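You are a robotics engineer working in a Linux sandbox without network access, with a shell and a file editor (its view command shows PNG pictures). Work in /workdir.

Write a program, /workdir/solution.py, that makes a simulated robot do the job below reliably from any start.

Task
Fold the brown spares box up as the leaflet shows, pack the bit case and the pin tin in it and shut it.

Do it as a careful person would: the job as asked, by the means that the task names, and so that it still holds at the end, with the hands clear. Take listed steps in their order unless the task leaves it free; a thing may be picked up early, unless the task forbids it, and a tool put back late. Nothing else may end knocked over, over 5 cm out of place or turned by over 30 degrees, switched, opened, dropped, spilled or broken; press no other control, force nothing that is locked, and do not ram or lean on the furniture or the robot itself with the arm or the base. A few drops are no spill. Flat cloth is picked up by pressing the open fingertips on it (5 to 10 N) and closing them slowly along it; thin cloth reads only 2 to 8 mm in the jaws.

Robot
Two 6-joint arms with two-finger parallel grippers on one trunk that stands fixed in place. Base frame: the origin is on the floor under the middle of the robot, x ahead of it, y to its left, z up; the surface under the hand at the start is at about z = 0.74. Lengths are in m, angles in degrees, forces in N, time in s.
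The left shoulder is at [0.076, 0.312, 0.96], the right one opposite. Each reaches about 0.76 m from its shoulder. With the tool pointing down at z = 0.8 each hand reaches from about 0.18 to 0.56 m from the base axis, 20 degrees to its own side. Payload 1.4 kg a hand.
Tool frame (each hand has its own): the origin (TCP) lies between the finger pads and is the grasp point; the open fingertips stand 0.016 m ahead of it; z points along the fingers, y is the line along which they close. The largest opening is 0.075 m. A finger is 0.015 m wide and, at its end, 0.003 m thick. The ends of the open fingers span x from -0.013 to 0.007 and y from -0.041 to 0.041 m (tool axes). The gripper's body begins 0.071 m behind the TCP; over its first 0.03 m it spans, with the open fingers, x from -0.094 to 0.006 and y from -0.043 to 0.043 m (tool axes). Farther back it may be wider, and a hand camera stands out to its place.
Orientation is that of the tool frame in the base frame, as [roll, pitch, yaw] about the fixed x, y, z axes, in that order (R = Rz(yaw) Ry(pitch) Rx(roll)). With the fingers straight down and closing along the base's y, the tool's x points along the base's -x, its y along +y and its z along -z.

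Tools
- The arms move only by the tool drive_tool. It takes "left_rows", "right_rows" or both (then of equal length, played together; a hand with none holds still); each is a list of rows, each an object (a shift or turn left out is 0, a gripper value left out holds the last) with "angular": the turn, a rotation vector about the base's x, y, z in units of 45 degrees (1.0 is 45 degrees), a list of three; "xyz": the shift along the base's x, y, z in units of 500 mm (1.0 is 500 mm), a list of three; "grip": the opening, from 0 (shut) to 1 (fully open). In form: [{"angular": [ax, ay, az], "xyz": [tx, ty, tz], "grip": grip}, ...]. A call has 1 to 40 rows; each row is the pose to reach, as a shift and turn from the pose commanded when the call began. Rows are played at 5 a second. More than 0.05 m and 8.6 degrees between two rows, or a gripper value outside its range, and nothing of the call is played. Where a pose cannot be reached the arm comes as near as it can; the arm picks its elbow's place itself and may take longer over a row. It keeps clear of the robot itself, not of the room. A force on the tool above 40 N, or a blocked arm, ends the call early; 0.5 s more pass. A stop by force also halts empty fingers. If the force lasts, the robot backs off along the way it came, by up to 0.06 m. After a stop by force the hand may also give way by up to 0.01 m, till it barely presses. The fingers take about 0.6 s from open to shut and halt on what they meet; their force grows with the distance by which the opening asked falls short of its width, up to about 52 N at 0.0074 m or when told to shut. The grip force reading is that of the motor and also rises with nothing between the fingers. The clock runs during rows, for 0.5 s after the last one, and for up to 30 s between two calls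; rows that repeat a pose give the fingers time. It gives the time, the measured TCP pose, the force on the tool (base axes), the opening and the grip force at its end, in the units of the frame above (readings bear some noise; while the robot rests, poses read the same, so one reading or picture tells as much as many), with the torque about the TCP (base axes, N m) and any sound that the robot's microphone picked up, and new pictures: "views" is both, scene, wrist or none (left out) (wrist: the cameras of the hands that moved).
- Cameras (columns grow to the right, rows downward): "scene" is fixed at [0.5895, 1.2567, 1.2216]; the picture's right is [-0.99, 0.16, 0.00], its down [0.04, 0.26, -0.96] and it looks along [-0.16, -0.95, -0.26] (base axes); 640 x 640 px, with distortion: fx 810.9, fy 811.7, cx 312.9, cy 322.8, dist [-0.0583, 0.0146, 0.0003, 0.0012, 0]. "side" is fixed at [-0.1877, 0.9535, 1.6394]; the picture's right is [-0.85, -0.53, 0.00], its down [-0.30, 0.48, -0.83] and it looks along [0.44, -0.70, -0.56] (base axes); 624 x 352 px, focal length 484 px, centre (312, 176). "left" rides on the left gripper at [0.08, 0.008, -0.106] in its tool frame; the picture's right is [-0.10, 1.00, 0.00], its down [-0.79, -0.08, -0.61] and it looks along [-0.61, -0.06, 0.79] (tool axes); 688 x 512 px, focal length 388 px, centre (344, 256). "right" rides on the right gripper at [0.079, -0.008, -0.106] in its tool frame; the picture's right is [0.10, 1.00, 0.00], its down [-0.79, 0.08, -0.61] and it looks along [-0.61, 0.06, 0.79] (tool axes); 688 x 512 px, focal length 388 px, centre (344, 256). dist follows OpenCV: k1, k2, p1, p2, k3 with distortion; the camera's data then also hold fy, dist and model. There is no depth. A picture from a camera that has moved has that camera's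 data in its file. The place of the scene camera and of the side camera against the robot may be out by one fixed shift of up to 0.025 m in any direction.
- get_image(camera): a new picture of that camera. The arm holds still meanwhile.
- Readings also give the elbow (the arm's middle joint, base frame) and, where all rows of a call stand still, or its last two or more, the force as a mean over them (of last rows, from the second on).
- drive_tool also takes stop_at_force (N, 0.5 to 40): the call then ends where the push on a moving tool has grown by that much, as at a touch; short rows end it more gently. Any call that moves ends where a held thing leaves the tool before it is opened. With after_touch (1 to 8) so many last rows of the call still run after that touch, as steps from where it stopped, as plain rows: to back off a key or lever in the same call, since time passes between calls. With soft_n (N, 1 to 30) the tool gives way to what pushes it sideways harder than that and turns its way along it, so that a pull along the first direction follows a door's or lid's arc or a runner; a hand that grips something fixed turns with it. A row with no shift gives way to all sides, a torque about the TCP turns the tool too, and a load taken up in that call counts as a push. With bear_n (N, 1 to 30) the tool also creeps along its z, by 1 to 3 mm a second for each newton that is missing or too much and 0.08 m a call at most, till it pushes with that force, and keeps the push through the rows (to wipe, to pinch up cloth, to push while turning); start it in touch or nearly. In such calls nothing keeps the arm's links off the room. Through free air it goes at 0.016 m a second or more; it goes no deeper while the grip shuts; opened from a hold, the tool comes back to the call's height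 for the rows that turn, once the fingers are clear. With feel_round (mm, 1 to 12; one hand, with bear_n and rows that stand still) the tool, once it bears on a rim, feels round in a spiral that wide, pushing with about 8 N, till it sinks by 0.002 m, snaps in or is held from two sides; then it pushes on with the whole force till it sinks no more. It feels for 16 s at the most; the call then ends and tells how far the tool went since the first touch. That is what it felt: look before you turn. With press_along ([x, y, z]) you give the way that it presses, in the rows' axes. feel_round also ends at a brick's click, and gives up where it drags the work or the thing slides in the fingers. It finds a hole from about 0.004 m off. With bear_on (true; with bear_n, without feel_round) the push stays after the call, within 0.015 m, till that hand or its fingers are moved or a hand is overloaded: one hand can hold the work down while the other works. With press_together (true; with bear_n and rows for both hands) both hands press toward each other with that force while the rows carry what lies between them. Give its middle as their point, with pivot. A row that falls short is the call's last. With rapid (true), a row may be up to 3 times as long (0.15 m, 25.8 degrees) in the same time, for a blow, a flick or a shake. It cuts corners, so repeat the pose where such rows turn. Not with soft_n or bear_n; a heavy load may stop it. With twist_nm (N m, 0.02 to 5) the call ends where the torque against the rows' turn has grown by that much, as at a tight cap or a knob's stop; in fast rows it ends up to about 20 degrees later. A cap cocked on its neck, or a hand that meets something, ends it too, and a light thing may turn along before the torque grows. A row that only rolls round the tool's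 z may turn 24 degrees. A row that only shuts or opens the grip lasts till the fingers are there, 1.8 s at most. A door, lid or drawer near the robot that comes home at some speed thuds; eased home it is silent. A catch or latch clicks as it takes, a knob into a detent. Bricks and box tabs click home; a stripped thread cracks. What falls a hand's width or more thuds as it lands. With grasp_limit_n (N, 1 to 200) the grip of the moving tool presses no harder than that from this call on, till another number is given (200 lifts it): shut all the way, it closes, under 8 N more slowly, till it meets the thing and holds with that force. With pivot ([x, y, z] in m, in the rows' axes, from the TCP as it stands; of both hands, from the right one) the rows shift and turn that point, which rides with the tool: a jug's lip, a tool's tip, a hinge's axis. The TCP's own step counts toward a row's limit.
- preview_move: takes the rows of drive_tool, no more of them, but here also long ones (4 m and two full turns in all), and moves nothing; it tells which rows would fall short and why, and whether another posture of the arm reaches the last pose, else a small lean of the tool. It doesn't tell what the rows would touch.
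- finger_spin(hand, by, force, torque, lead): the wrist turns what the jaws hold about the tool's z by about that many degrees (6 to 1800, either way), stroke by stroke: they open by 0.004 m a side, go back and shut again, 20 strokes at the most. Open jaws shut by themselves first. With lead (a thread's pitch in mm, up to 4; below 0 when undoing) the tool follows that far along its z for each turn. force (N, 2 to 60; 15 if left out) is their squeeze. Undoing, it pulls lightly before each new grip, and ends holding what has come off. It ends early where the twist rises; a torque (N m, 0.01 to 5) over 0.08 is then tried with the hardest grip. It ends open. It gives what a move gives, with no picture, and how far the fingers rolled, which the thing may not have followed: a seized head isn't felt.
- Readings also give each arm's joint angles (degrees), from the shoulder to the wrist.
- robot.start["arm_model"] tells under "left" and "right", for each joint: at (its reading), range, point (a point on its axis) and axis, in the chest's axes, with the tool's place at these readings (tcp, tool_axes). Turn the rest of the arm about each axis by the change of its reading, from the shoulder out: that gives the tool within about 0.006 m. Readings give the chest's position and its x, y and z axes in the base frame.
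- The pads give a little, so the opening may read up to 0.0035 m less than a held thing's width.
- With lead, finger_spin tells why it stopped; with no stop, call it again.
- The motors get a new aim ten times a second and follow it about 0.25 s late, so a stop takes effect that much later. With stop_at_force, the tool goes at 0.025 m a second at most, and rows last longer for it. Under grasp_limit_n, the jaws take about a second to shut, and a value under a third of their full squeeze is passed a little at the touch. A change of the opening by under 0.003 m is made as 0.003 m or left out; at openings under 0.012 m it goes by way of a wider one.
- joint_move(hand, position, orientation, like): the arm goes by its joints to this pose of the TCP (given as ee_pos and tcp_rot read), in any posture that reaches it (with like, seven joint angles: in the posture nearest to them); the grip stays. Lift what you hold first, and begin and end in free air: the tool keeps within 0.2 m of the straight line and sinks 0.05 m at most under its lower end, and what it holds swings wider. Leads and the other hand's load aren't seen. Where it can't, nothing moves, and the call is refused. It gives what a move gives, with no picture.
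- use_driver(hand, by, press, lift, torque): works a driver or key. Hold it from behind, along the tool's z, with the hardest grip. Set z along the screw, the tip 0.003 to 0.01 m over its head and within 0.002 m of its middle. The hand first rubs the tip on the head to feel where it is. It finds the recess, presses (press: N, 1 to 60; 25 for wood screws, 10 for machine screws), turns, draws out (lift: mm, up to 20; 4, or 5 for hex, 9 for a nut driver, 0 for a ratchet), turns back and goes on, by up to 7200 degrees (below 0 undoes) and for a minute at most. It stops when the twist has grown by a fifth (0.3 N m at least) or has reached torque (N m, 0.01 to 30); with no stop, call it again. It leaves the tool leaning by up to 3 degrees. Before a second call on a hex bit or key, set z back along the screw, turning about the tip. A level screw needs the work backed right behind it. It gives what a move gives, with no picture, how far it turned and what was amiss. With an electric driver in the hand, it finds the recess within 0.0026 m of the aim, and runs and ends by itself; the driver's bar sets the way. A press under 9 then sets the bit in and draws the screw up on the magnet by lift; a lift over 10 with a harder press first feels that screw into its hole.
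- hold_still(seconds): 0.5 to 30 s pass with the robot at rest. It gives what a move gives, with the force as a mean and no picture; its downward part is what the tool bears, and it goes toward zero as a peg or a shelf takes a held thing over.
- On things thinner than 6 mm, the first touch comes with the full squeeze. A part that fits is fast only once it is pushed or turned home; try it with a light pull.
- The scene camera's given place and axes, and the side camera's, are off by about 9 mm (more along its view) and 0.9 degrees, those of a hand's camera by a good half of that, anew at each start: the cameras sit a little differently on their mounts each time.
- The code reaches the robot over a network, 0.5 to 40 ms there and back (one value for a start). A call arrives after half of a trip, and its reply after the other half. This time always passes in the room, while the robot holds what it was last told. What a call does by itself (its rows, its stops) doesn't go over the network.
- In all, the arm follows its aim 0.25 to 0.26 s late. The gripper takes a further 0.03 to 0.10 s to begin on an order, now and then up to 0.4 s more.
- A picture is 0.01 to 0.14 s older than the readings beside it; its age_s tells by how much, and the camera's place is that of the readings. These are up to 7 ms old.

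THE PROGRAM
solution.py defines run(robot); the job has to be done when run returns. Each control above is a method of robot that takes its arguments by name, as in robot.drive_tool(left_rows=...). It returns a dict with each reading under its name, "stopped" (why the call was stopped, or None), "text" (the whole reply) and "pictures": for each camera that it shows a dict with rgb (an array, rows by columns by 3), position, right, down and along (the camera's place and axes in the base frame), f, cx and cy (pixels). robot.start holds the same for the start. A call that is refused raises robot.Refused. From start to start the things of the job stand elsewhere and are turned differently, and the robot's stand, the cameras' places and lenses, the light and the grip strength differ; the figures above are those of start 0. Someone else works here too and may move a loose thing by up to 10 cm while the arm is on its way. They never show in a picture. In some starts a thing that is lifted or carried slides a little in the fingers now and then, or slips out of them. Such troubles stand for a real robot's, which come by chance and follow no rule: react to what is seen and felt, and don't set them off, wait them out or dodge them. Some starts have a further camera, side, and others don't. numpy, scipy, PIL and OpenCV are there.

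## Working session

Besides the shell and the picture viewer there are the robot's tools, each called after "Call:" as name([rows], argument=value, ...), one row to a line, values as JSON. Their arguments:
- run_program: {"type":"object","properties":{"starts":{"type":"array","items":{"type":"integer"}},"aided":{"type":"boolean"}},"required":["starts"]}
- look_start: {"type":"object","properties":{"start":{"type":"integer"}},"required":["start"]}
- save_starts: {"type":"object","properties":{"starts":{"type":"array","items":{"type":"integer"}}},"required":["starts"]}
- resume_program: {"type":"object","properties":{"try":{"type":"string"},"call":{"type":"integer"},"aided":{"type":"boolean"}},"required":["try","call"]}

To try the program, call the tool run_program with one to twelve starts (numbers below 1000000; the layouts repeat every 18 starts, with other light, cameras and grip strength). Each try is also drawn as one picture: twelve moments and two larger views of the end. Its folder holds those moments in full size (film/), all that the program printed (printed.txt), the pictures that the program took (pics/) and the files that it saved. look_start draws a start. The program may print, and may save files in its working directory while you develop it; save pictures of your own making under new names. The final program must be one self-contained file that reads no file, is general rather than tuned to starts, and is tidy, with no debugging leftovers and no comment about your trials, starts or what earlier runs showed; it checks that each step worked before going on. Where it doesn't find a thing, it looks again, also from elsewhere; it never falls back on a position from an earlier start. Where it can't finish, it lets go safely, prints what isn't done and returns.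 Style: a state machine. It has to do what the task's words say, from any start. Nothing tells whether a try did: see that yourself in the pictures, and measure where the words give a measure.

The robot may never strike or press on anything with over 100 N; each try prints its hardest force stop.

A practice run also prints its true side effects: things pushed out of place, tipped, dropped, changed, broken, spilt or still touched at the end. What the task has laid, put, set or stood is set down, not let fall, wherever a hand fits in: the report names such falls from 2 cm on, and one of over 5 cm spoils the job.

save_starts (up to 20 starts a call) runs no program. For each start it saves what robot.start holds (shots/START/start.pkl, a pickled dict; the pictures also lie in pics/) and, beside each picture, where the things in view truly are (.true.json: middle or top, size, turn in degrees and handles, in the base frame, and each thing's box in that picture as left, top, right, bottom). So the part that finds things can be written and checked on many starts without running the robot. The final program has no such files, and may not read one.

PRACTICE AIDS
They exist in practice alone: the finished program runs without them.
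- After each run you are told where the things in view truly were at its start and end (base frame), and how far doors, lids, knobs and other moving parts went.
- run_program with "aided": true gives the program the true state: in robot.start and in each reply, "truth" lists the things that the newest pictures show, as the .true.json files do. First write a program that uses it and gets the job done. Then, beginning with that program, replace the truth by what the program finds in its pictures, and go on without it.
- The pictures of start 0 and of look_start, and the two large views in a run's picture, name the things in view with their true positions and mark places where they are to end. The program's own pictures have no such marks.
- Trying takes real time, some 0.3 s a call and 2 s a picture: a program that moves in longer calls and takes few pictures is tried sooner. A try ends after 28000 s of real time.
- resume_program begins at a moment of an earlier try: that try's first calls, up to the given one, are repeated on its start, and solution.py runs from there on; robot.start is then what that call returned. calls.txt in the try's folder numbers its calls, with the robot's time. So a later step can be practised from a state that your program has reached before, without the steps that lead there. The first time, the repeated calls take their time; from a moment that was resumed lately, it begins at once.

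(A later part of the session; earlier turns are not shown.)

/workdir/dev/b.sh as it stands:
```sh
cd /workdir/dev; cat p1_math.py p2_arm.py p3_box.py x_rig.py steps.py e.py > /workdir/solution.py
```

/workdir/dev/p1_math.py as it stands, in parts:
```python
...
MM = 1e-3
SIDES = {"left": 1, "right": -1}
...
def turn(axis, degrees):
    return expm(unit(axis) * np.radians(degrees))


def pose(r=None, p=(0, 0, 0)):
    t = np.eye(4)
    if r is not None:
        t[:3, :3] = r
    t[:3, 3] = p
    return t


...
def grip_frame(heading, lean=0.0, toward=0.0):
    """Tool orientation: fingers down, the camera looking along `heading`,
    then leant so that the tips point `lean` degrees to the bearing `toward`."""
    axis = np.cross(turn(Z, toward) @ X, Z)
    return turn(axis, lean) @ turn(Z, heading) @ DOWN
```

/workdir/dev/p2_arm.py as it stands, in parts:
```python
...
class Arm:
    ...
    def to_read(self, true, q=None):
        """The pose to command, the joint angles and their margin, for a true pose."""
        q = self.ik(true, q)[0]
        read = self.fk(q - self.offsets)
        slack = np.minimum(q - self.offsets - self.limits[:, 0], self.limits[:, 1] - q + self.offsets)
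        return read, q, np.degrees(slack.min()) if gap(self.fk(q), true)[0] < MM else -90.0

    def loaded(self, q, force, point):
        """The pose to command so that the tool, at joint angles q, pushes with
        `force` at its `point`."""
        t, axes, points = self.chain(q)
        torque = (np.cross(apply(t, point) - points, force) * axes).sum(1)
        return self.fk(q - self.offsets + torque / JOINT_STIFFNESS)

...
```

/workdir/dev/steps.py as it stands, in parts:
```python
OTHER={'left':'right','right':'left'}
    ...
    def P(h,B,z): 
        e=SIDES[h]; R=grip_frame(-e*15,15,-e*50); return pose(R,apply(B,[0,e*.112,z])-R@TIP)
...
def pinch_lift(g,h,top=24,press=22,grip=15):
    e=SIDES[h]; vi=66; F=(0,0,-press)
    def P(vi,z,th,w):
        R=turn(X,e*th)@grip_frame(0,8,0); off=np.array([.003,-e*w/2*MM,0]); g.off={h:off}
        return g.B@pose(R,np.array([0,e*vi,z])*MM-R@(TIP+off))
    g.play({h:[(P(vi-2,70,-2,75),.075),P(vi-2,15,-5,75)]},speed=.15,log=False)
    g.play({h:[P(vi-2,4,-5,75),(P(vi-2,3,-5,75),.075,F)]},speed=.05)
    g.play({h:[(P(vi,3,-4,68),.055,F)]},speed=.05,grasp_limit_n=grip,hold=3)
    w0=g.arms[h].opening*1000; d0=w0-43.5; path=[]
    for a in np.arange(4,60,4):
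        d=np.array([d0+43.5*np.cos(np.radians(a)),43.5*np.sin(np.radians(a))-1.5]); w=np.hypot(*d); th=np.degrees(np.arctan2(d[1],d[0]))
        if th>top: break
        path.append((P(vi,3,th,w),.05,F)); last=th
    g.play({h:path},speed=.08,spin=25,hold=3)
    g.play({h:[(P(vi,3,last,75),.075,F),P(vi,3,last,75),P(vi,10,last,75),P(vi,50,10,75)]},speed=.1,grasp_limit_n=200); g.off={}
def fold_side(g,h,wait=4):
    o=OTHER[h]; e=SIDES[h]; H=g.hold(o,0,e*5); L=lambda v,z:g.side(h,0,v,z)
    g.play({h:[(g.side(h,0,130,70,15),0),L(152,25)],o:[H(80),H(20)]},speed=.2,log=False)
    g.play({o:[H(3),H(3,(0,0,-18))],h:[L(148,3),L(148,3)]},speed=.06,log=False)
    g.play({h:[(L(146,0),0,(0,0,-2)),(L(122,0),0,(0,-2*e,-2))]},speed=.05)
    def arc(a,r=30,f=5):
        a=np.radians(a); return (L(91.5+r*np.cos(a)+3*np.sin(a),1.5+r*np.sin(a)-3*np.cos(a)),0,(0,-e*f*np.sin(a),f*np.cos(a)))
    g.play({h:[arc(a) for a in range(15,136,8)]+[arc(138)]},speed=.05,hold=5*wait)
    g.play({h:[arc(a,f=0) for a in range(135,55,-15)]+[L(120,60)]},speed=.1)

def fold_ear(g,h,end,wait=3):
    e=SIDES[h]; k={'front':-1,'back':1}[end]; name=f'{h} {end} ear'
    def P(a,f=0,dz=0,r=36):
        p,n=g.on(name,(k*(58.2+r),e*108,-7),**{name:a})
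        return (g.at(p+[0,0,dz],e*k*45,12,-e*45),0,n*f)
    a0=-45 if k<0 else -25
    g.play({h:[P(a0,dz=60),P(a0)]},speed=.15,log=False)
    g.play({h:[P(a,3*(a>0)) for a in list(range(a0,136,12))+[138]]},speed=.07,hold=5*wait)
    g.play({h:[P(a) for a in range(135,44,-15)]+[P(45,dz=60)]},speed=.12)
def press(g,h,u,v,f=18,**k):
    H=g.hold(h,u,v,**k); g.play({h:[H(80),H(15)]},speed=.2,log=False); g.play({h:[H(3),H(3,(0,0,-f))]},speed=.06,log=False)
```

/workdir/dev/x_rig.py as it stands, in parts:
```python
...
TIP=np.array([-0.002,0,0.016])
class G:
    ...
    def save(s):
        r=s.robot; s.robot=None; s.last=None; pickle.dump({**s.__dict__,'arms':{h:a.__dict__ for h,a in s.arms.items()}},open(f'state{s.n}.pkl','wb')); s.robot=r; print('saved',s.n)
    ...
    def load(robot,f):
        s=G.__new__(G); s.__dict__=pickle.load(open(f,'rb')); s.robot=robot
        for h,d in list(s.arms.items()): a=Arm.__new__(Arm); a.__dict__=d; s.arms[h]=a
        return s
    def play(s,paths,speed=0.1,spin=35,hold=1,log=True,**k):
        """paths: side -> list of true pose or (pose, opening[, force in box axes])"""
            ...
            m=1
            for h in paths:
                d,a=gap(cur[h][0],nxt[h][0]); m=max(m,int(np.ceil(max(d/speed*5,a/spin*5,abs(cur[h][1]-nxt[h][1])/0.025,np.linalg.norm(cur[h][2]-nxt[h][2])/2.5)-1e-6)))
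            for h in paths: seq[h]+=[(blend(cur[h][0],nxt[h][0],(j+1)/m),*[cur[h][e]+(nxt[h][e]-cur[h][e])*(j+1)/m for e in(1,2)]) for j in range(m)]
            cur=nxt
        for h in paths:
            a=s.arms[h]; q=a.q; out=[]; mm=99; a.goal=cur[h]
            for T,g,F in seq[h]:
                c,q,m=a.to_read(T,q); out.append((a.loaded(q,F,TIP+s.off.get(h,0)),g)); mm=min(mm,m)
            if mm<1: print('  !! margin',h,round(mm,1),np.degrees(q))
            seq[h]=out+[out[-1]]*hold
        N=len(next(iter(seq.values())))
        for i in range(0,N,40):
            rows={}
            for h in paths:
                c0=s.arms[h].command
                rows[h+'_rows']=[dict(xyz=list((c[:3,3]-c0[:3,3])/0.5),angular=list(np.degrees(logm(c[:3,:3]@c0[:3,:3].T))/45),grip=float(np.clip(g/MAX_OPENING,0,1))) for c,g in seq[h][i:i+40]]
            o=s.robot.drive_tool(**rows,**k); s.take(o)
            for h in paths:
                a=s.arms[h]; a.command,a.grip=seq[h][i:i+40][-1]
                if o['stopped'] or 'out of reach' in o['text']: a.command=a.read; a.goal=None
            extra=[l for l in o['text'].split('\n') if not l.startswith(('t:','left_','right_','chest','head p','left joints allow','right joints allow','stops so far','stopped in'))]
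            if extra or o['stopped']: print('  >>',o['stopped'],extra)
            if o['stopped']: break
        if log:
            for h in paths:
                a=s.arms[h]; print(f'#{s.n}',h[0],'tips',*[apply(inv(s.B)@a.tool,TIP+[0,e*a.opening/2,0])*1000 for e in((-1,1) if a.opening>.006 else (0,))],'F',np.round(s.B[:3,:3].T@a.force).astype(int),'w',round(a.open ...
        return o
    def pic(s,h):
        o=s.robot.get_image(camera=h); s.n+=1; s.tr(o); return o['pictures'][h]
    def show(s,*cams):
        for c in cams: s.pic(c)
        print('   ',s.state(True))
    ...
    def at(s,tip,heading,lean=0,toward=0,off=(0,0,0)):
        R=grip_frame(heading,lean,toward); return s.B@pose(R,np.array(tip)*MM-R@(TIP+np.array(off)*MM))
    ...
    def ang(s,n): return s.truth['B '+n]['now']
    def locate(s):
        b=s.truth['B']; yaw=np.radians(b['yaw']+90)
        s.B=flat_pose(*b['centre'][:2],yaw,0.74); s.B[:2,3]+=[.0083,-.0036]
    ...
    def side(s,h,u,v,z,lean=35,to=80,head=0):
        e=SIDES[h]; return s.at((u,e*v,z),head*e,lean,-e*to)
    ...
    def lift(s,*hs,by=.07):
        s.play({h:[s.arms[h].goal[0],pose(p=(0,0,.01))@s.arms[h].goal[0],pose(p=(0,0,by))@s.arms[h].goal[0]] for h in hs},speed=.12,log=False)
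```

Call:
resume_program(try="004_start1", call=35)

```text
start 1: the program ran to its end; ended at 104 s after 36 calls; force stops 0; side effects: none; picture: runs/021_start1/film.png
truly, at the start (base frame, m): brown spares box middle [0.407, -0.049, 0.741], turned -94.0 degrees; bit case middle [0.448, -0.266, 0.749], turned -175.0 degrees; brown spares box inside top [0.409, -0.049, 0.743], turned -94.0 degrees; pin tin middle [0.47, 0.129, 0.749], turned 23.0 degrees; brown spares box right front ear middle [0.315, -0.157, 0.741], turned to -0.0 degrees (shut 90.0, open 0.0); brown spares box right side middle [0.4, -0.162, 0.741], turned to 0.0 degrees (shut 90.0, open 0.0); brown spares box right back ear middle [0.482, -0.167, 0.741], turned to 0.0 degrees (shut 90.0, open 0.0); brown spares box front wall middle [0.324, -0.044, 0.741], turned to -0.0 degrees (shut 90.0, open 0.0); brown spares box wall top middle [0.299, -0.042, 0.741], turned to -0.0 degrees (shut 90.0, open 0.0); brown spares box inner wall middle [0.275, -0.041, 0.741], turned to 0.0 degrees (shut 90.0, open 0.0); brown spares box back wall middle [0.49, -0.055, 0.741], turned to -0.0 degrees (shut 90.0, open 0.0); brown spares box right lid wing middle [0.564, -0.162, 0.741], turned to 0.0 degrees (shut 90.0, open 0.0); brown spares box left front ear middle [0.329, 0.069, 0.741], turned to -0.0 degrees (shut 90.0, open 0.0); brown spares box lid middle [0.568, -0.06, 0.741], turned to -0.0 degrees (shut 90.0, open 0.0); brown spares box left side middle [0.414, 0.064, 0.741], turned to 0.0 degrees (shut 90.0, open 0.0); box leaflet middle [0.533, -0.546, 0.873], turned -94.0 degrees
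truly, at the end (base frame, m): brown spares box middle [0.407, -0.049, 0.741], turned -94.0 degrees; bit case middle [0.448, -0.266, 0.749], turned -175.0 degrees; brown spares box inside top [0.409, -0.049, 0.743], turned -94.0 degrees; pin tin middle [0.47, 0.129, 0.749], turned 23.0 degrees; brown spares box right front ear middle [0.315, -0.157, 0.741], turned to -0.0 degrees (shut 90.0, open 0.0); brown spares box right side middle [0.4, -0.162, 0.741], turned to 0.0 degrees (shut 90.0, open 0.0); brown spares box front wall middle [0.324, -0.044, 0.741], turned to -0.0 degrees (shut 90.0, open 0.0); brown spares box wall top middle [0.299, -0.042, 0.741], turned to -0.0 degrees (shut 90.0, open 0.0); brown spares box left front ear middle [0.329, 0.069, 0.741], turned to -0.0 degrees (shut 90.0, open 0.0); brown spares box inner wall middle [0.275, -0.041, 0.741], turned to 0.0 degrees (shut 90.0, open 0.0); brown spares box left side middle [0.414, 0.064, 0.741], turned to 0.0 degrees (shut 90.0, open 0.0); brown spares box right back ear middle [0.482, -0.167, 0.741], turned to 0.0 degrees (shut 90.0, open 0.0); brown spares box back wall middle [0.49, -0.055, 0.741], turned to -0.0 degrees (shut 90.0, open 0.0); brown spares box left back ear middle [0.497, 0.058, 0.741], turned to 0.0 degrees (shut 90.0, open 0.0); brown spares box right lid wing middle [0.564, -0.162, 0.741], turned to 0.0 degrees (shut 90.0, open 0.0); brown spares box lid middle [0.568, -0.06, 0.741], turned to -0.0 degrees (shut 90.0, open 0.0)
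truly, parts that move: brown spares box right front ear turns from 90 (shut) to 0 (open) degrees: -0 at the start, -0 to -0 on the way, -0 at the end; brown spares box right side turns from 90 (shut) to 0 (open) degrees: 0 at the start, 0 to 0 on the way, 0 at the end; brown spares box right back ear turns from 90 (shut) to 0 (open) degrees: 0 at the start, 0 to 0 on the way, 0 at the end; brown spares box front wall turns from 90 (shut) to 0 (open) degrees: -0 at the start, -0 to -0 on the way, -0 at the end; brown spares box wall top turns from 90 (shut) to 0 (open) degrees: -0 at the start, -0 to -0 on the way, -0 at the end; brown spares box inner wall turns from 90 (shut) to 0 (open) degrees: 0 at the start, 0 to 0 on the way, 0 at the end; brown spares box back wall turns from 90 (shut) to 0 (open) degrees: -0 at the start, -0 to -0 on the way, -0 at the end; brown spares box right lid wing turns from 90 (shut) to 0 (open) degrees: 0 at the start, 0 to 0 on the way, 0 at the end
```

```bash
cd /workdir; python3 - <<'EOF'
import pickle,glob,numpy as np,cv2
L=pickle.load(open(sorted(glob.glob('runs/*/fr.pkl'))[-1],'rb'))
W=np.full((2*260,6*210,3),255,'u1')
for r,h in enumerate(('left','right')):
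    A=np.degrees(np.array([l[h] for l in L])); d=A[:,1]-A[:,0]; e=A[:,1]-A[:,2]
    for j in range(6):
        ox,oy=j*210+105,r*260+130; cv2.line(W,(ox-100,oy),(ox+100,oy),(0,0,0)); cv2.line(W,(ox,oy-120),(ox,oy+120),(0,0,0))
        for i in range(len(d)): cv2.circle(W,(int(ox+np.clip(d[i,j],-5,5)*20),int(oy-e[i,j]*100)),2,[(255,0,0),(0,150,0),(0,0,255)][i%3],-1)
        m=abs(d[:,j])>1.2; s=np.sign(d[m,j]); c=np.linalg.lstsq(np.c_[s,s*0+1],e[m,j],rcond=None)[0]
        print(h,j,c.round(2),(e[m,j]-np.c_[s,s*0+1]@c).std().round(2))
cv2.imwrite('/tmp/v.png',W)
EOF
```

```text
left 0 [0.18 0.01] 0.1
left 1 [0.25 0.04] 0.11
left 2 [ 0.26 -0.13] 0.14
left 3 [ 0.19 -0.03] 0.19
left 4 [0.28 0.07] 0.15
left 5 [ 0.24 -0.02] 0.14
right 0 [ 0.14 -0.06] 0.1
right 1 [ 0.31 -0.03] 0.18
right 2 [ 0.23 -0.09] 0.21
right 3 [0.22 0.06] 0.2
right 4 [ 0.16 -0.07] 0.12
right 5 [ 0.24 -0.11] 0.14
```

View /tmp/v.png

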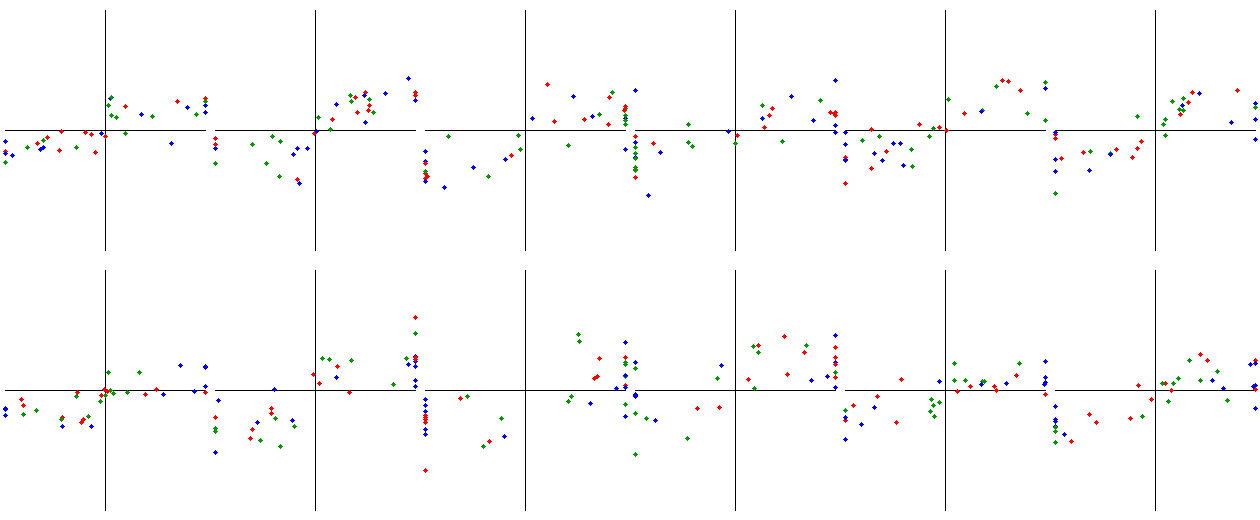

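```bash
cd /workdir; python3 - <<'EOF'
s=open('dev/x_rig.py').read()
s=s.replace("c,q,m=a.to_read(T,q); out.append((a.loaded(q,F,TIP+s.off.get(h,0)),g))","c,q,m=a.to_read(T,q); a.lead=np.clip(getattr(a,'lead',0)+2*(q-getattr(a,'lastq',q)),-.004,.004); a.lastq=q; out.append((a.loaded(q+a.lead,F,TIP+s.off.get(h,0)),g))")
s=s.replace("            if o['stopped']: break","            if o['stopped']: s.show('scene'); raise SystemExit('stopped')")
open('dev/x_rig.py','w').write(s)
s=open('dev/steps.py').read()
s=s.replace("""h:[L(148,3),L(148,3)]},speed=.06,log=False)
    g.play({h:[(L(146,0),0,(0,0,-2)),(L(122,0),0,(0,-2*e,-2))]},speed=.05)""","""h:[L(145,12),L(138,2.5)]},speed=.06)""")
s=s.replace("[arc(a) for a in range(15,136,8)]+[arc(138)]","[L(131,3),arc(12,38,1)]+[arc(a,max(30,40-a/5),min(5,a/8)) for a in range(20,136,8)]+[arc(138)]")
open('dev/steps.py','w').write(s)
EOF
cat > dev/e.py <<'EOF'
def run(robot):
    g=G.load(robot,'/workdir/runs/018_start1/state50.pkl'); g.locate()
    for h in SIDES:
        o=OTHER[h]; g.play({o:[g.side(o,0,170,130,15)]},speed=.2,log=False); g.locate()
        pinch_lift(g,h); g.locate()
        if g.ang(h+' side')<8: return
        fold_side(g,h); g.lift(o); g.locate()
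    g.save()
    for h in ('right','left'):
        o=OTHER[h]; g.play({h:[g.side(h,0,150,110,15)]},speed=.2,log=False); press(g,o,0,SIDES[o]*50)
        fold_ear(g,h,'front'); fold_ear(g,h,'back'); g.lift(o); g.pic(h); g.locate()
    g.show('scene'); g.save()
EOF
sh dev/b.sh
```

```text
(no output)
```

Call:
resume_program(try="018_start1", call=50, aided=true)

```text
start 1: the program ran to its end; ended at 134 s after 17 calls; force stops 0; side effects: none; picture: runs/022_start1/film.png
truly, at the start (base frame, m): brown spares box middle [0.407, -0.049, 0.741], turned -94.0 degrees; bit case middle [0.448, -0.266, 0.749], turned -175.0 degrees; brown spares box inside top [0.409, -0.049, 0.743], turned -94.0 degrees; pin tin middle [0.47, 0.129, 0.749], turned 23.0 degrees; brown spares box right front ear middle [0.315, -0.157, 0.741], turned to -0.0 degrees (shut 90.0, open 0.0); brown spares box right side middle [0.4, -0.162, 0.741], turned to 0.0 degrees (shut 90.0, open 0.0); brown spares box right back ear middle [0.482, -0.167, 0.741], turned to 0.0 degrees (shut 90.0, open 0.0); brown spares box front wall middle [0.324, -0.044, 0.741], turned to -0.0 degrees (shut 90.0, open 0.0); brown spares box wall top middle [0.299, -0.042, 0.741], turned to -0.0 degrees (shut 90.0, open 0.0); brown spares box inner wall middle [0.275, -0.041, 0.741], turned to 0.0 degrees (shut 90.0, open 0.0); brown spares box back wall middle [0.49, -0.055, 0.741], turned to -0.0 degrees (shut 90.0, open 0.0); brown spares box right lid wing middle [0.564, -0.162, 0.741], turned to 0.0 degrees (shut 90.0, open 0.0); brown spares box left front ear middle [0.329, 0.069, 0.741], turned to -0.0 degrees (shut 90.0, open 0.0); brown spares box lid middle [0.568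, -0.06, 0.741], turned to -0.0 degrees (shut 90.0, open 0.0); brown spares box left side middle [0.414, 0.064, 0.741], turned to 0.0 degrees (shut 90.0, open 0.0); box leaflet middle [0.533, -0.546, 0.873], turned -94.0 degrees
truly, at the end (base frame, m): brown spares box middle [0.369, 0.047, 0.741], turned -90.0 degrees; bit case middle [0.448, -0.266, 0.749], turned -175.0 degrees; brown spares box inside top [0.371, 0.047, 0.743], turned -90.0 degrees; pin tin middle [0.29, 0.331, 0.749], turned 0.0 degrees; brown spares box right side middle [0.369, -0.066, 0.742], turned to 0.4 degrees (shut 90.0, open 0.0); brown spares box right back ear middle [0.451, -0.066, 0.742], turned to 0.4 degrees (shut 90.0, open 0.0); brown spares box right front ear middle [0.283, -0.065, 0.742], turned to 0.1 degrees (shut 90.0, open 0.0); brown spares box back wall middle [0.452, 0.047, 0.742], turned to 0.0 degrees (shut 90.0, open 0.0); brown spares box front wall middle [0.286, 0.048, 0.742], turned to 0.0 degrees (shut 90.0, open 0.0); brown spares box left side middle [0.37, 0.144, 0.763], turned to 77.1 degrees (shut 90.0, open 0.0); brown spares box wall top middle [0.261, 0.048, 0.742], turned to -0.0 degrees (shut 90.0, open 0.0); brown spares box left front ear middle [0.284, 0.145, 0.762], turned to -1.2 degrees (shut 90.0, open 0.0); brown spares box left back ear middle [0.452, 0.144, 0.762], turned to -1.2 degrees (shut 90.0, open 0.0); brown spares box right lid wing middle [0.532, -0.056, 0.742], turned to 0.1 degrees (shut 90.0, open 0.0); brown spares box inner wall middle [0.237, 0.048, 0.742], turned to -0.0 degrees (shut 90.0, open 0.0); brown spares box lid middle [0.53, 0.047, 0.742], turned to -0.1 degrees (shut 90.0, open 0.0)
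truly, parts that move: brown spares box right front ear turns from 90 (shut) to 0 (open) degrees: -0 at the start, -0 to 0.2 on the way, 0.1 at the end; brown spares box right side turns from 90 (shut) to 0 (open) degrees: 0 at the start, 0 to 1 on the way, 0.4 at the end; brown spares box right back ear turns from 90 (shut) to 0 (open) degrees: 0 at the start, 0 to 0.4 on the way, 0.4 at the end; brown spares box front wall turns from 90 (shut) to 0 (open) degrees: -0 at the start, -0 to 0.1 on the way, 0 at the end; brown spares box wall top turns from 90 (shut) to 0 (open) degrees: -0 at the start, -0 to -0 on the way, -0 at the end; brown spares box inner wall turns from 90 (shut) to 0 (open) degrees: 0 at the start, 0 to 0 on the way, -0 at the end; brown spares box back wall turns from 90 (shut) to 0 (open) degrees: -0 at the start, -0 to 0.3 on the way, 0 at the end; brown spares box right lid wing turns from 90 (shut) to 0 (open) degrees: 0 at the start, 0 to 0.1 on the way, 0.1 at the end
#53 l tips [-0.4 68.4  1.3] [  0.3 142.5  -1.8] F [-1 -6 24] w 74.2 gf 0 
#54 l tips [ 2.  73.7  0.8] [  2.4 139.2  -0.8] F [ 0 -1 21] w 65.5 gf 9 
#55 l tips [ 1.  70.6  2.9] [  1.6 125.5  26.6] F [ 0  2 22] w 59.8 gf 9 ls=39
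#56 l tips [ 3.7 65.2 50.1] [  3.7 139.   62.9] F [ 0 -1  0] w 74.9 gf 0 ls=15
#58 r tips [-3.   4.3  3.6] F [ 0  1 19] w 0.0 gf 42 
#58 l tips [ -0.5 137.7   2.9] F [0 1 1] w 0.0 gf 39 
#59 l tips [-1.2 68.1 25.2] F [0 2 4] w 0.0 gf 40 ls=135
#60 l tips [ -0.2 120.6  59.5] F [ 0  0 -1] w 0.0 gf 40 ls=77
#64 r tips [  -0.2 -144.1   -1.5] [ -0.8 -70.    1.3] F [ 0  6 24] w 74.2 gf 0 
#65 r tips [   0.8 -139.6   -0.5] [  0.3 -72.8   1.3] F [ 0  1 21] w 66.8 gf 12 
#66 r tips [   0.1 -115.2   21.3] [  0.  -68.7   3.2] F [ 0  0 21] w 50.0 gf 0  box [ 0. -3.  0.] 0 t0
#67 r tips [   4.1 -139.3   63.6] [  4.3 -65.5  50.7] F [0 1 0] w 74.9 gf 0  box [ 0. -3.  0.] 0 t0
```

```bash
cd /workdir; python3 - <<'EOF'
s=open('dev/steps.py').read()
s=s.replace("""    g.play({h:[(P(vi,3,-4,68),.055,F)]},speed=.05,grasp_limit_n=grip,hold=3)""","""    g.play({h:[(P(vi,3,-4,68),.05,F)]*2+[(P(vi,3,th,68),.05,F) for th in np.arange(-4,1.1,.5)]},speed=.05,grasp_limit_n=grip,hold=0)""")
s=s.replace("for a in np.arange(4,60,4):","for a in np.arange(8,60,4):").replace("(P(vi,3,th,w),.05,F))","(P(vi,3,th,w),.047,F))")
s=s.replace("P(vi-2,15,-5,75)]","P(vi-2,15,-4,75)]").replace("[P(vi-2,4,-5,75),(P(vi-2,3,-5,75),.075,F)]","[P(vi-2,4,-4,75),(P(vi-2,3,-4,75),.075,F)]")
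open('dev/steps.py','w').write(s)
EOF
sh dev/b.sh
```

```text
(no output)
```

Call:
resume_program(try="018_start1", call=50, aided=true)

```text
start 1: the program ran to its end; ended at 137 s after 17 calls; force stops 0; side effects: none; picture: runs/023_start1/film.png
truly, at the start (base frame, m): brown spares box middle [0.407, -0.049, 0.741], turned -94.0 degrees; bit case middle [0.448, -0.266, 0.749], turned -175.0 degrees; brown spares box inside top [0.409, -0.049, 0.743], turned -94.0 degrees; pin tin middle [0.47, 0.129, 0.749], turned 23.0 degrees; brown spares box right front ear middle [0.315, -0.157, 0.741], turned to -0.0 degrees (shut 90.0, open 0.0); brown spares box right side middle [0.4, -0.162, 0.741], turned to 0.0 degrees (shut 90.0, open 0.0); brown spares box right back ear middle [0.482, -0.167, 0.741], turned to 0.0 degrees (shut 90.0, open 0.0); brown spares box front wall middle [0.324, -0.044, 0.741], turned to -0.0 degrees (shut 90.0, open 0.0); brown spares box wall top middle [0.299, -0.042, 0.741], turned to -0.0 degrees (shut 90.0, open 0.0); brown spares box inner wall middle [0.275, -0.041, 0.741], turned to 0.0 degrees (shut 90.0, open 0.0); brown spares box back wall middle [0.49, -0.055, 0.741], turned to -0.0 degrees (shut 90.0, open 0.0); brown spares box right lid wing middle [0.564, -0.162, 0.741], turned to 0.0 degrees (shut 90.0, open 0.0); brown spares box left front ear middle [0.329, 0.069, 0.741], turned to -0.0 degrees (shut 90.0, open 0.0); brown spares box lid middle [0.568, -0.06, 0.741], turned to -0.0 degrees (shut 90.0, open 0.0); brown spares box left side middle [0.414, 0.064, 0.741], turned to 0.0 degrees (shut 90.0, open 0.0); box leaflet middle [0.533, -0.546, 0.873], turned -94.0 degrees
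truly, at the end (base frame, m): brown spares box middle [0.369, 0.046, 0.741], turned -90.0 degrees; bit case middle [0.448, -0.266, 0.749], turned -175.0 degrees; brown spares box inside top [0.371, 0.046, 0.743], turned -90.0 degrees; pin tin middle [0.29, 0.331, 0.749], turned 0.0 degrees; brown spares box right side middle [0.369, -0.067, 0.742], turned to 0.3 degrees (shut 90.0, open 0.0); brown spares box right back ear middle [0.451, -0.067, 0.742], turned to 0.8 degrees (shut 90.0, open 0.0); brown spares box right front ear middle [0.283, -0.066, 0.742], turned to 0.2 degrees (shut 90.0, open 0.0); brown spares box front wall middle [0.286, 0.047, 0.742], turned to 0.0 degrees (shut 90.0, open 0.0); brown spares box back wall middle [0.452, 0.046, 0.742], turned to 0.1 degrees (shut 90.0, open 0.0); brown spares box left side middle [0.37, 0.142, 0.763], turned to 77.2 degrees (shut 90.0, open 0.0); brown spares box wall top middle [0.261, 0.047, 0.742], turned to -0.0 degrees (shut 90.0, open 0.0); brown spares box left front ear middle [0.284, 0.143, 0.762], turned to -1.3 degrees (shut 90.0, open 0.0); brown spares box left back ear middle [0.452, 0.142, 0.762], turned to -1.3 degrees (shut 90.0, open 0.0); brown spares box inner wall middle [0.237, 0.047, 0.742], turned to -0.0 degrees (shut 90.0, open 0.0); brown spares box right lid wing middle [0.532, -0.058, 0.742], turned to 0.0 degrees (shut 90.0, open 0.0); brown spares box lid middle [0.53, 0.045, 0.742], turned to -0.1 degrees (shut 90.0, open 0.0)
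truly, parts that move: brown spares box right front ear turns from 90 (shut) to 0 (open) degrees: -0 at the start, -0 to 0.2 on the way, 0.2 at the end; brown spares box right side turns from 90 (shut) to 0 (open) degrees: 0 at the start, 0 to 4.2 on the way, 0.3 at the end; brown spares box right back ear turns from 90 (shut) to 0 (open) degrees: 0 at the start, 0 to 0.8 on the way, 0.8 at the end; brown spares box front wall turns from 90 (shut) to 0 (open) degrees: -0 at the start, -0 to 0.1 on the way, 0 at the end; brown spares box wall top turns from 90 (shut) to 0 (open) degrees: -0 at the start, -0 to -0 on the way, -0 at the end; brown spares box inner wall turns from 90 (shut) to 0 (open) degrees: 0 at the start, 0 to 0 on the way, -0 at the end; brown spares box back wall turns from 90 (shut) to 0 (open) degrees: -0 at the start, -0 to 0.2 on the way, 0.1 at the end; brown spares box right lid wing turns from 90 (shut) to 0 (open) degrees: 0 at the start, 0 to 0 on the way, 0 at the end
#53 l tips [ 1.1 68.   1.1] [  1.7 142.1  -1. ] F [ 0 -6 23] w 74.2 gf 0 
#54 l tips [ 0.4 68.7  1. ] [  1.2 138.    2.6] F [ 0  3 21] w 69.3 gf 14 ls=5
#55 l tips [ 0.9 70.7  3.1] [  1.5 127.9  26.1] F [ 3 -1 22] w 61.6 gf 10 ls=38
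#56 l tips [ 2.4 66.3 49. ] [  2.6 140.1  61.8] F [ 0 -1  0] w 74.9 gf 0 ls=15
#58 r tips [-3.3  3.7  3.6] F [ 1  0 20] w 0.0 gf 42 
#58 l tips [ -0.4 137.5   3.2] F [0 0 1] w 0.0 gf 41 
#59 l tips [-1.8 68.9 24.9] F [0 2 4] w 0.0 gf 41 ls=135
#60 l tips [  0.3 120.6  59.1] F [0 0 0] w 0.0 gf 41 ls=77
#64 r tips [  -0.6 -143.7   -1.6] [ -1.2 -69.2   0.3] F [ 0  4 23] w 74.5 gf 0 
#65 r tips [  -0.2 -137.6    2.8] [ -0.7 -69.3   1.4] F [ 0 -1 23] w 68.3 gf 10 rs=4 box [ 0. -3.  0.] 0 t0
#66 r tips [   0.2 -113.5   20. ] [  0.3 -68.6   3.1] F [ 0  0 21] w 47.9 gf 0  box [ 0. -4.  0.] 0 t0
#67 r tips [   2.8 -139.9   63. ] [  3.  -66.1  50. ] F [1 2 0] w 74.9 gf 0  box [ 0. -4.  0.] 0 t0
```

```bash
cd /workdir; cat > dev/e.py <<'EOF'
def trial(g,h,lean=8,press=22,grip=15,step=1.,to=.05,vi=66,head=0,r0=-4):
    e=SIDES[h]; F=(0,0,-press); g.locate()
    def P(vi,z,th,w):
        R=turn(X,e*th)@grip_frame(head,lean,0); off=np.array([.003,-e*w/2*MM,0]); g.off={h:off}
        return g.B@pose(R,np.array([0,e*vi,z])*MM-R@(TIP+off))
    A=g.arms[h]; out=[]
    def note(): out.append('%.0f/%.1f/%.0f'%(g.ang(h+' side'),A.opening*1000,g.last[h+'_gripper_force']))
    g.play({h:[(P(vi-2,15,r0,75),.075)]},speed=.15,log=False,hold=0)
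    g.play({h:[P(vi-2,4,r0,75),(P(vi-2,3,r0,75),.075,F)]},speed=.05,log=False,hold=0)
    g.play({h:[(P(vi,3,r0,68),to,F)]*2+[(P(vi,3,th,68),to,F) for th in np.arange(r0,-.9,.5)]},speed=.05,grasp_limit_n=grip,hold=0,log=False); note()
    for a,b in((-1,3),(3,8)):
        g.play({h:[(P(vi,3,th,68),to,F) for th in np.linspace(a,b,int(np.ceil((b-a)/step))+1)[1:]]},hold=0,log=False); note()
    g.play({h:[(P(vi,3,8,75),.075,F),P(vi,3,8,75),P(vi,12,5,75)]},speed=.1,grasp_limit_n=200,log=False,hold=0); note()
    print(h,dict(lean=lean,press=press,grip=grip,step=step,to=to,head=head),*out)
def run(robot):
    g=G.load(robot,'/workdir/runs/018_start1/state50.pkl'); g.locate()
    g.play({'left':[g.side('left',0,170,130,15)],'right':[g.at((0,-100,80),0,8,0)]},speed=.2,log=False)
    for k in [{},dict(step=5),dict(lean=0),dict(lean=0,step=5),dict(grip=25,press=28),dict(grip=25,press=28,step=5),dict(grip=10),dict(to=0.),dict(lean=15),dict(head=10),dict(head=-10)]:
        trial(g,'right',**k)
EOF
sh dev/b.sh
```

```text
(no output)
```

Call:
resume_program(try="018_start1", call=50, aided=true)

```text
start 1: the program ran to its end; ended at 219 s after 67 calls; force stops 0; side effects: none; picture: runs/024_start1/film.png
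truly, at the start (base frame, m): brown spares box middle [0.407, -0.049, 0.741], turned -94.0 degrees; bit case middle [0.448, -0.266, 0.749], turned -175.0 degrees; brown spares box inside top [0.409, -0.049, 0.743], turned -94.0 degrees; pin tin middle [0.47, 0.129, 0.749], turned 23.0 degrees; brown spares box right front ear middle [0.315, -0.157, 0.741], turned to -0.0 degrees (shut 90.0, open 0.0); brown spares box right side middle [0.4, -0.162, 0.741], turned to 0.0 degrees (shut 90.0, open 0.0); brown spares box right back ear middle [0.482, -0.167, 0.741], turned to 0.0 degrees (shut 90.0, open 0.0); brown spares box front wall middle [0.324, -0.044, 0.741], turned to -0.0 degrees (shut 90.0, open 0.0); brown spares box wall top middle [0.299, -0.042, 0.741], turned to -0.0 degrees (shut 90.0, open 0.0); brown spares box inner wall middle [0.275, -0.041, 0.741], turned to 0.0 degrees (shut 90.0, open 0.0); brown spares box back wall middle [0.49, -0.055, 0.741], turned to -0.0 degrees (shut 90.0, open 0.0); brown spares box right lid wing middle [0.564, -0.162, 0.741], turned to 0.0 degrees (shut 90.0, open 0.0); brown spares box left front ear middle [0.329, 0.069, 0.741], turned to -0.0 degrees (shut 90.0, open 0.0); brown spares box lid middle [0.568, -0.06, 0.741], turned to -0.0 degrees (shut 90.0, open 0.0); brown spares box left side middle [0.414, 0.064, 0.741], turned to 0.0 degrees (shut 90.0, open 0.0); box leaflet middle [0.533, -0.546, 0.873], turned -94.0 degrees
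truly, at the end (base frame, m): brown spares box middle [0.368, 0.025, 0.742], turned -90.0 degrees; bit case middle [0.448, -0.266, 0.749], turned -175.0 degrees; brown spares box inside top [0.37, 0.025, 0.743], turned -90.0 degrees; pin tin middle [0.29, 0.331, 0.749], turned 0.0 degrees; brown spares box right side middle [0.368, -0.088, 0.743], turned to 4.7 degrees (shut 90.0, open 0.0); brown spares box right front ear middle [0.283, -0.088, 0.743], turned to 0.2 degrees (shut 90.0, open 0.0); brown spares box right back ear middle [0.451, -0.088, 0.744], turned to 0.6 degrees (shut 90.0, open 0.0); brown spares box front wall middle [0.285, 0.025, 0.742], turned to 0.1 degrees (shut 90.0, open 0.0); brown spares box back wall middle [0.451, 0.025, 0.742], turned to 0.1 degrees (shut 90.0, open 0.0); brown spares box wall top middle [0.26, 0.025, 0.742], turned to -0.0 degrees (shut 90.0, open 0.0); brown spares box inner wall middle [0.235, 0.025, 0.742], turned to -0.0 degrees (shut 90.0, open 0.0); brown spares box left side middle [0.368, 0.138, 0.742], turned to 0.5 degrees (shut 90.0, open 0.0); brown spares box right lid wing middle [0.532, -0.078, 0.742], turned to 0.1 degrees (shut 90.0, open 0.0); brown spares box left front ear middle [0.283, 0.138, 0.742], turned to 0.1 degrees (shut 90.0, open 0.0); brown spares box left back ear middle [0.451, 0.138, 0.742], turned to 0.3 degrees (shut 90.0, open 0.0); brown spares box lid middle [0.529, 0.025, 0.742], turned to -0.1 degrees (shut 90.0, open 0.0)
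truly, parts that move: brown spares box right front ear turns from 90 (shut) to 0 (open) degrees: -0 at the start, -0 to 0.2 on the way, 0.2 at the end; brown spares box right side turns from 90 (shut) to 0 (open) degrees: 0 at the start, 0 to 20.9 on the way, 4.7 at the end; brown spares box right back ear turns from 90 (shut) to 0 (open) degrees: 0 at the start, 0 to 0.6 on the way, 0.6 at the end; brown spares box front wall turns from 90 (shut) to 0 (open) degrees: -0 at the start, -0 to 0.1 on the way, 0.1 at the end; brown spares box wall top turns from 90 (shut) to 0 (open) degrees: -0 at the start, -0 to -0 on the way, -0 at the end; brown spares box inner wall turns from 90 (shut) to 0 (open) degrees: 0 at the start, 0 to 0 on the way, -0 at the end; brown spares box back wall turns from 90 (shut) to 0 (open) degrees: -0 at the start, -0 to 0.3 on the way, 0.1 at the end; brown spares box right lid wing turns from 90 (shut) to 0 (open) degrees: 0 at the start, 0 to 0.1 on the way, 0.1 at the end
right {'lean': 8, 'press': 22, 'grip': 15, 'step': 1.0, 'to': 0.05, 'head': 0} 2/68.9/14 7/68.6/13 0/50.0/0 0/74.5/0
right {'lean': 8, 'press': 22, 'grip': 15, 'step': 5, 'to': 0.05, 'head': 0} 2/68.3/14 7/67.9/13 0/51.8/0 0/74.9/0
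right {'lean': 0, 'press': 22, 'grip': 15, 'step': 1.0, 'to': 0.05, 'head': 0} 2/68.3/13 8/68.3/11 16/67.5/16 1/74.9/0
right {'lean': 0, 'press': 22, 'grip': 15, 'step': 5, 'to': 0.05, 'head': 0} 3/68.9/13 9/68.6/12 17/68.3/9 1/74.9/0
right {'lean': 8, 'press': 28, 'grip': 25, 'step': 1.0, 'to': 0.05, 'head': 0} 5/58.8/21 10/53.2/16 17/52.8/13 2/74.5/0
right {'lean': 8, 'press': 28, 'grip': 25, 'step': 5, 'to': 0.05, 'head': 0} 6/56.0/22 11/53.6/16 17/53.2/14 2/74.9/0
right {'lean': 8, 'press': 22, 'grip': 10, 'step': 1.0, 'to': 0.05, 'head': 0} 3/69.3/11 10/68.9/9 17/68.6/6 2/74.9/0
right {'lean': 8, 'press': 22, 'grip': 15, 'step': 1.0, 'to': 0.0, 'head': 0} 4/68.9/10 10/68.9/9 18/68.3/12 3/74.9/0
right {'lean': 15, 'press': 22, 'grip': 15, 'step': 1.0, 'to': 0.05, 'head': 0} 5/68.9/11 10/68.6/9 19/67.9/13 4/74.9/0
right {'lean': 8, 'press': 22, 'grip': 15, 'step': 1.0, 'to': 0.05, 'head': 10} 6/71.7/11 14/71.1/15 21/70.3/11 4/74.9/0
right {'lean': 8, 'press': 22, 'grip': 15, 'step': 1.0, 'to': 0.05, 'head': -10} 6/63.0/11 11/62.6/10 18/61.9/14 5/74.9/0
```

```bash
cd /workdir; python3 - <<'EOF'
s=open('dev/steps.py').read()
s=s.replace("R=turn(X,e*th)@grip_frame(0,8,0); off=np.array([.003,-e*w/2*MM,0]); g.off={h:off}","R=turn(X,e*th)@grip_frame(0,max(0,th-10)*.6-1,0); off=np.array([.003,-e*w/2*MM,0]); g.off={h:off}")
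s=s.replace("np.arange(-4,1.1,.5)]","np.arange(-4,-.9,.5)]").replace("for a in np.arange(8,60,4):","for a in np.arange(4,60,4):").replace(".047,F))",".05,F))")
open('dev/steps.py','w').write(s)
EOF
cat > dev/e.py <<'EOF'
def run(robot):
    g=G.load(robot,'/workdir/runs/018_start1/state50.pkl'); g.locate()
    for h in SIDES:
        o=OTHER[h]; g.play({o:[g.side(o,0,170,130,15)]},speed=.2,log=False)
        for i in range(3):
            g.locate(); pinch_lift(g,h); g.locate()
            if g.ang(h+' side')>10: break
        else: return
        fold_side(g,h); g.lift(o); g.locate()
    g.save()
    for h in ('right','left'):
        o=OTHER[h]; g.play({h:[g.side(h,0,150,110,15)]},speed=.2,log=False); press(g,o,0,SIDES[o]*50)
        fold_ear(g,h,'front'); fold_ear(g,h,'back'); g.lift(o); g.pic(h); g.locate()
    g.show('scene'); g.save()
EOF
sh dev/b.sh
```

```text
(no output)
```

Call:
resume_program(try="018_start1", call=50, aided=true)

```text
start 1: the program ran to its end; ended at 239 s after 50 calls; force stops 0; side effects: none; picture: runs/025_start1/film.png
truly, at the start (base frame, m): brown spares box middle [0.407, -0.049, 0.741], turned -94.0 degrees; bit case middle [0.448, -0.266, 0.749], turned -175.0 degrees; brown spares box inside top [0.409, -0.049, 0.743], turned -94.0 degrees; pin tin middle [0.47, 0.129, 0.749], turned 23.0 degrees; brown spares box right front ear middle [0.315, -0.157, 0.741], turned to -0.0 degrees (shut 90.0, open 0.0); brown spares box right side middle [0.4, -0.162, 0.741], turned to 0.0 degrees (shut 90.0, open 0.0); brown spares box right back ear middle [0.482, -0.167, 0.741], turned to 0.0 degrees (shut 90.0, open 0.0); brown spares box front wall middle [0.324, -0.044, 0.741], turned to -0.0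 degrees (shut 90.0, open 0.0); brown spares box wall top middle [0.299, -0.042, 0.741], turned to -0.0 degrees (shut 90.0, open 0.0); brown spares box inner wall middle [0.275, -0.041, 0.741], turned to 0.0 degrees (shut 90.0, open 0.0); brown spares box back wall middle [0.49, -0.055, 0.741], turned to -0.0 degrees (shut 90.0, open 0.0); brown spares box right lid wing middle [0.564, -0.162, 0.741], turned to 0.0 degrees (shut 90.0, open 0.0); brown spares box left front ear middle [0.329, 0.069, 0.741], turned to -0.0 degrees (shut 90.0, open 0.0); brown spares box lid middle [0.568, -0.06, 0.741], turned to -0.0 degrees (shut 90.0, open 0.0); brown spares box left side middle [0.414, 0.064, 0.741], turned to 0.0 degrees (shut 90.0, open 0.0); box leaflet middle [0.533, -0.546, 0.873], turned -94.0 degrees
truly, at the end (base frame, m): brown spares box middle [0.369, 0.048, 0.741], turned -90.0 degrees; bit case middle [0.448, -0.266, 0.749], turned -175.0 degrees; brown spares box inside top [0.37, 0.048, 0.743], turned -90.0 degrees; pin tin middle [0.29, 0.331, 0.749], turned 0.0 degrees; brown spares box left back ear middle [0.429, 0.125, 0.771], turned to 84.8 degrees (shut 90.0, open 0.0); brown spares box right side middle [0.369, -0.052, 0.761], turned to 67.0 degrees (shut 90.0, open 0.0); brown spares box right back ear middle [0.43, -0.03, 0.771], turned to 82.3 degrees (shut 90.0, open 0.0); brown spares box right front ear middle [0.284, -0.052, 0.761], turned to 0.0 degrees (shut 90.0, open 0.0); brown spares box left side middle [0.368, 0.148, 0.761], turned to 66.6 degrees (shut 90.0, open 0.0); brown spares box back wall middle [0.452, 0.048, 0.742], turned to 0.1 degrees (shut 90.0, open 0.0); brown spares box left lid wing middle [0.532, 0.151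, 0.742], turned to 0.0 degrees (shut 90.0, open 0.0); brown spares box front wall middle [0.285, 0.047, 0.742], turned to 0.0 degrees (shut 90.0, open 0.0); brown spares box wall top middle [0.261, 0.047, 0.742], turned to -0.2 degrees (shut 90.0, open 0.0); brown spares box lid middle [0.53, 0.048, 0.742], turned to -0.1 degrees (shut 90.0, open 0.0); brown spares box inner wall middle [0.236, 0.047, 0.742], turned to 1.0 degrees (shut 90.0, open 0.0); brown spares box left front ear middle [0.283, 0.148, 0.761], turned to -1.2 degrees (shut 90.0, open 0.0)
truly, parts that move: brown spares box right front ear turns from 90 (shut) to 0 (open) degrees: -0 at the start, -1.6 to 10.8 on the way, 0 at the end; brown spares box right side turns from 90 (shut) to 0 (open) degrees: 0 at the start, 0 to 135 on the way, 67 at the end; brown spares box right back ear turns from 90 (shut) to 0 (open) degrees: 0 at the start, -1.5 to 146.5 on the way, 82.3 at the end; brown spares box front wall turns from 90 (shut) to 0 (open) degrees: -0 at the start, -0.1 to 0.1 on the way, 0 at the end; brown spares box wall top turns from 90 (shut) to 0 (open) degrees: -0 at the start, -0.4 to -0 on the way, -0.2 at the end; brown spares box inner wall turns from 90 (shut) to 0 (open) degrees: 0 at the start, 0 to 1.4 on the way, 1 at the end; brown spares box back wall turns from 90 (shut) to 0 (open) degrees: -0 at the start, -0 to 0.4 on the way, 0.1 at the end; brown spares box right lid wing turns from 90 (shut) to 0 (open) degrees: 0 at the start, 0 to 0 on the way, 0 at the end
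#53 l tips [ 3.1 67.4 -0.1] [  3.  141.5  -1.8] F [ 0 -5 23] w 74.2 gf 0 
#54 l tips [ 1.9 67.4  0.1] [  2.2 137.   -1. ] F [ 0  2 22] w 69.6 gf 11 
#55 l tips [ 1.4 67.2  2.7] [  1.7 126.6  25.8] F [ 1  0 21] w 63.7 gf 10 ls=38
#56 l tips [ 3.2 66.2 49.2] [  3.3 140.   62. ] F [-3  1  0] w 74.9 gf 0 ls=14
#58 r tips [-3.   4.1  3.6] F [ 1  0 20] w 0.0 gf 42 
#58 l tips [ -0.8 137.2   2.7] F [0 0 1] w 0.0 gf 39 
#59 l tips [-0.9 67.9 25. ] F [0 2 4] w 0.0 gf 39 lbe=-2 lfe=-2 ls=135
#60 l tips [ -0.1 119.8  59.7] F [ 0  0 -1] w 0.0 gf 39 ls=77
#64 r tips [   4.  -141.9   -1.7] [  3.6 -67.5   0.5] F [-1  3 24] w 74.5 gf 0 
#65 r tips [   2.6 -136.9    0.1] [  2.1 -67.6   0.5] F [-1 -1 21] w 69.3 gf 10 rs=2
#66 r tips [   2.1 -112.7   19.9] [  2.4 -66.4   3.1] F [ 2  2 22] w 49.3 gf 0 rs=9
#67 r tips [   2.8 -140.8   62.1] [  3.3 -67.1  48.8] F [1 1 0] w 74.9 gf 0 
#69 r tips [   2.8 -142.    -1.8] [  2.5 -67.6   0.4] F [-2  3 23] w 74.5 gf 0 
#70 r tips [   1.7 -137.     0.4] [  1.2 -68.1   0.6] F [-1 -3 21] w 68.9 gf 15 rs=12 box [ 0. -3.  0.] 0 t0
#71 r tips [   1.8 -124.6   23.5] [  1.4 -77.6   3.4] F [ 3  0 21] w 51.1 gf 7 rs=46
#72 r tips [   1.6 -141.2   61.3] [  1.7 -67.5  48.2] F [ 2  2 -1] w 74.9 gf 0 rs=22
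#74 l tips [-2.8 -3.7  2.6] F [-1  1 22] w 0.0 gf 39 
#74 r tips [  -0.  -136.9    4. ] F [-2 -1  1] w 0.0 gf 41 
#75 r tips [  0.8 -68.7  24.9] F [ 0 -3  4] w 0.0 gf 41 rs=135
#76 r tips [  -1.1 -120.2   58.5] F [-1  0  0] w 0.0 gf 41 rs=77
saved 77
#82 r tips [-67.  -97.9  25.5] F [-5 -2  5] w 0.0 gf 42 rfe=11 rs=100
#83 r tips [-87.9 -71.1  74.4] F [-1  0  0] w 0.0 gf 42 rs=78
#85 r tips [ 37.2 -75.3  20.3] F [3 1 1] w 0.0 gf 42 rbe=146 rs=68
#86 r tips [ 89.3 -81.   82.8] F [0 0 0] w 0.0 gf 41 rbe=82 rs=67
#93 l tips [-75.5 100.   23.8] F [-6  2  6] w 0.0 gf 39 lfe=12 ls=100 box [0. 0. 0.] -1 t0
#94 l tips [-86.2  73.4  74. ] F [ 2 -1 -1] w 0.0 gf 39 ls=77
#96 l tips [33.2 75.4 20.3] F [2 0 0] w 0.0 gf 39 lbe=151 ls=69
#97 l tips [90.2 80.6 82.9] F [-1  1  0] w 0.0 gf 39 lbe=85 ls=67
    lbe=85 ls=67 rbe=82 rs=67
saved 100
```

```bash
cd /workdir; python3 - <<'EOF'
s=open('dev/steps.py').read()
s=s.replace("""        return (g.at(p+[0,0,dz],e*k*45,12,-e*45),0,n*f)""","""        if k>0: return (g.at(p+[0,0,dz],e*45,12,-e*45),0,n*f)
        t=np.clip(a/135,0,1); return (g.at(p+[0,0,dz],-e*(110+15*t),30-18*t,-e*(105-60*t)),0,n*f)""")
s=s.replace("a0=-45 if k<0 else -25","a0=-35 if k<0 else -25")
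open('dev/steps.py','w').write(s)
EOF
cat > dev/e.py <<'EOF'
def run(robot):
    g=G.load(robot,'/workdir/runs/025_start1/state100.pkl'); g.locate()
    for h in ('left','right'):
        o=OTHER[h]; e=SIDES[h]; g.play({h:[g.at((-60,e*150,110),-e*70,20,-e*90)]},speed=.2,log=False); press(g,o,0,SIDES[o]*50)
        fold_ear(g,h,'front'); 
        L=lambda v,z:g.side(h,0,v,z,25)
        g.play({h:[L(130,80),L(125,30),(L(92,30),0,(0,-2*e,0))]},speed=.12,hold=8); g.play({h:[L(125,30),L(130,80)]},speed=.12)
        g.lift(o); g.pic(h); g.locate()
    g.show('scene'); g.save()
EOF
sh dev/b.sh
```

```text
(no output)
```

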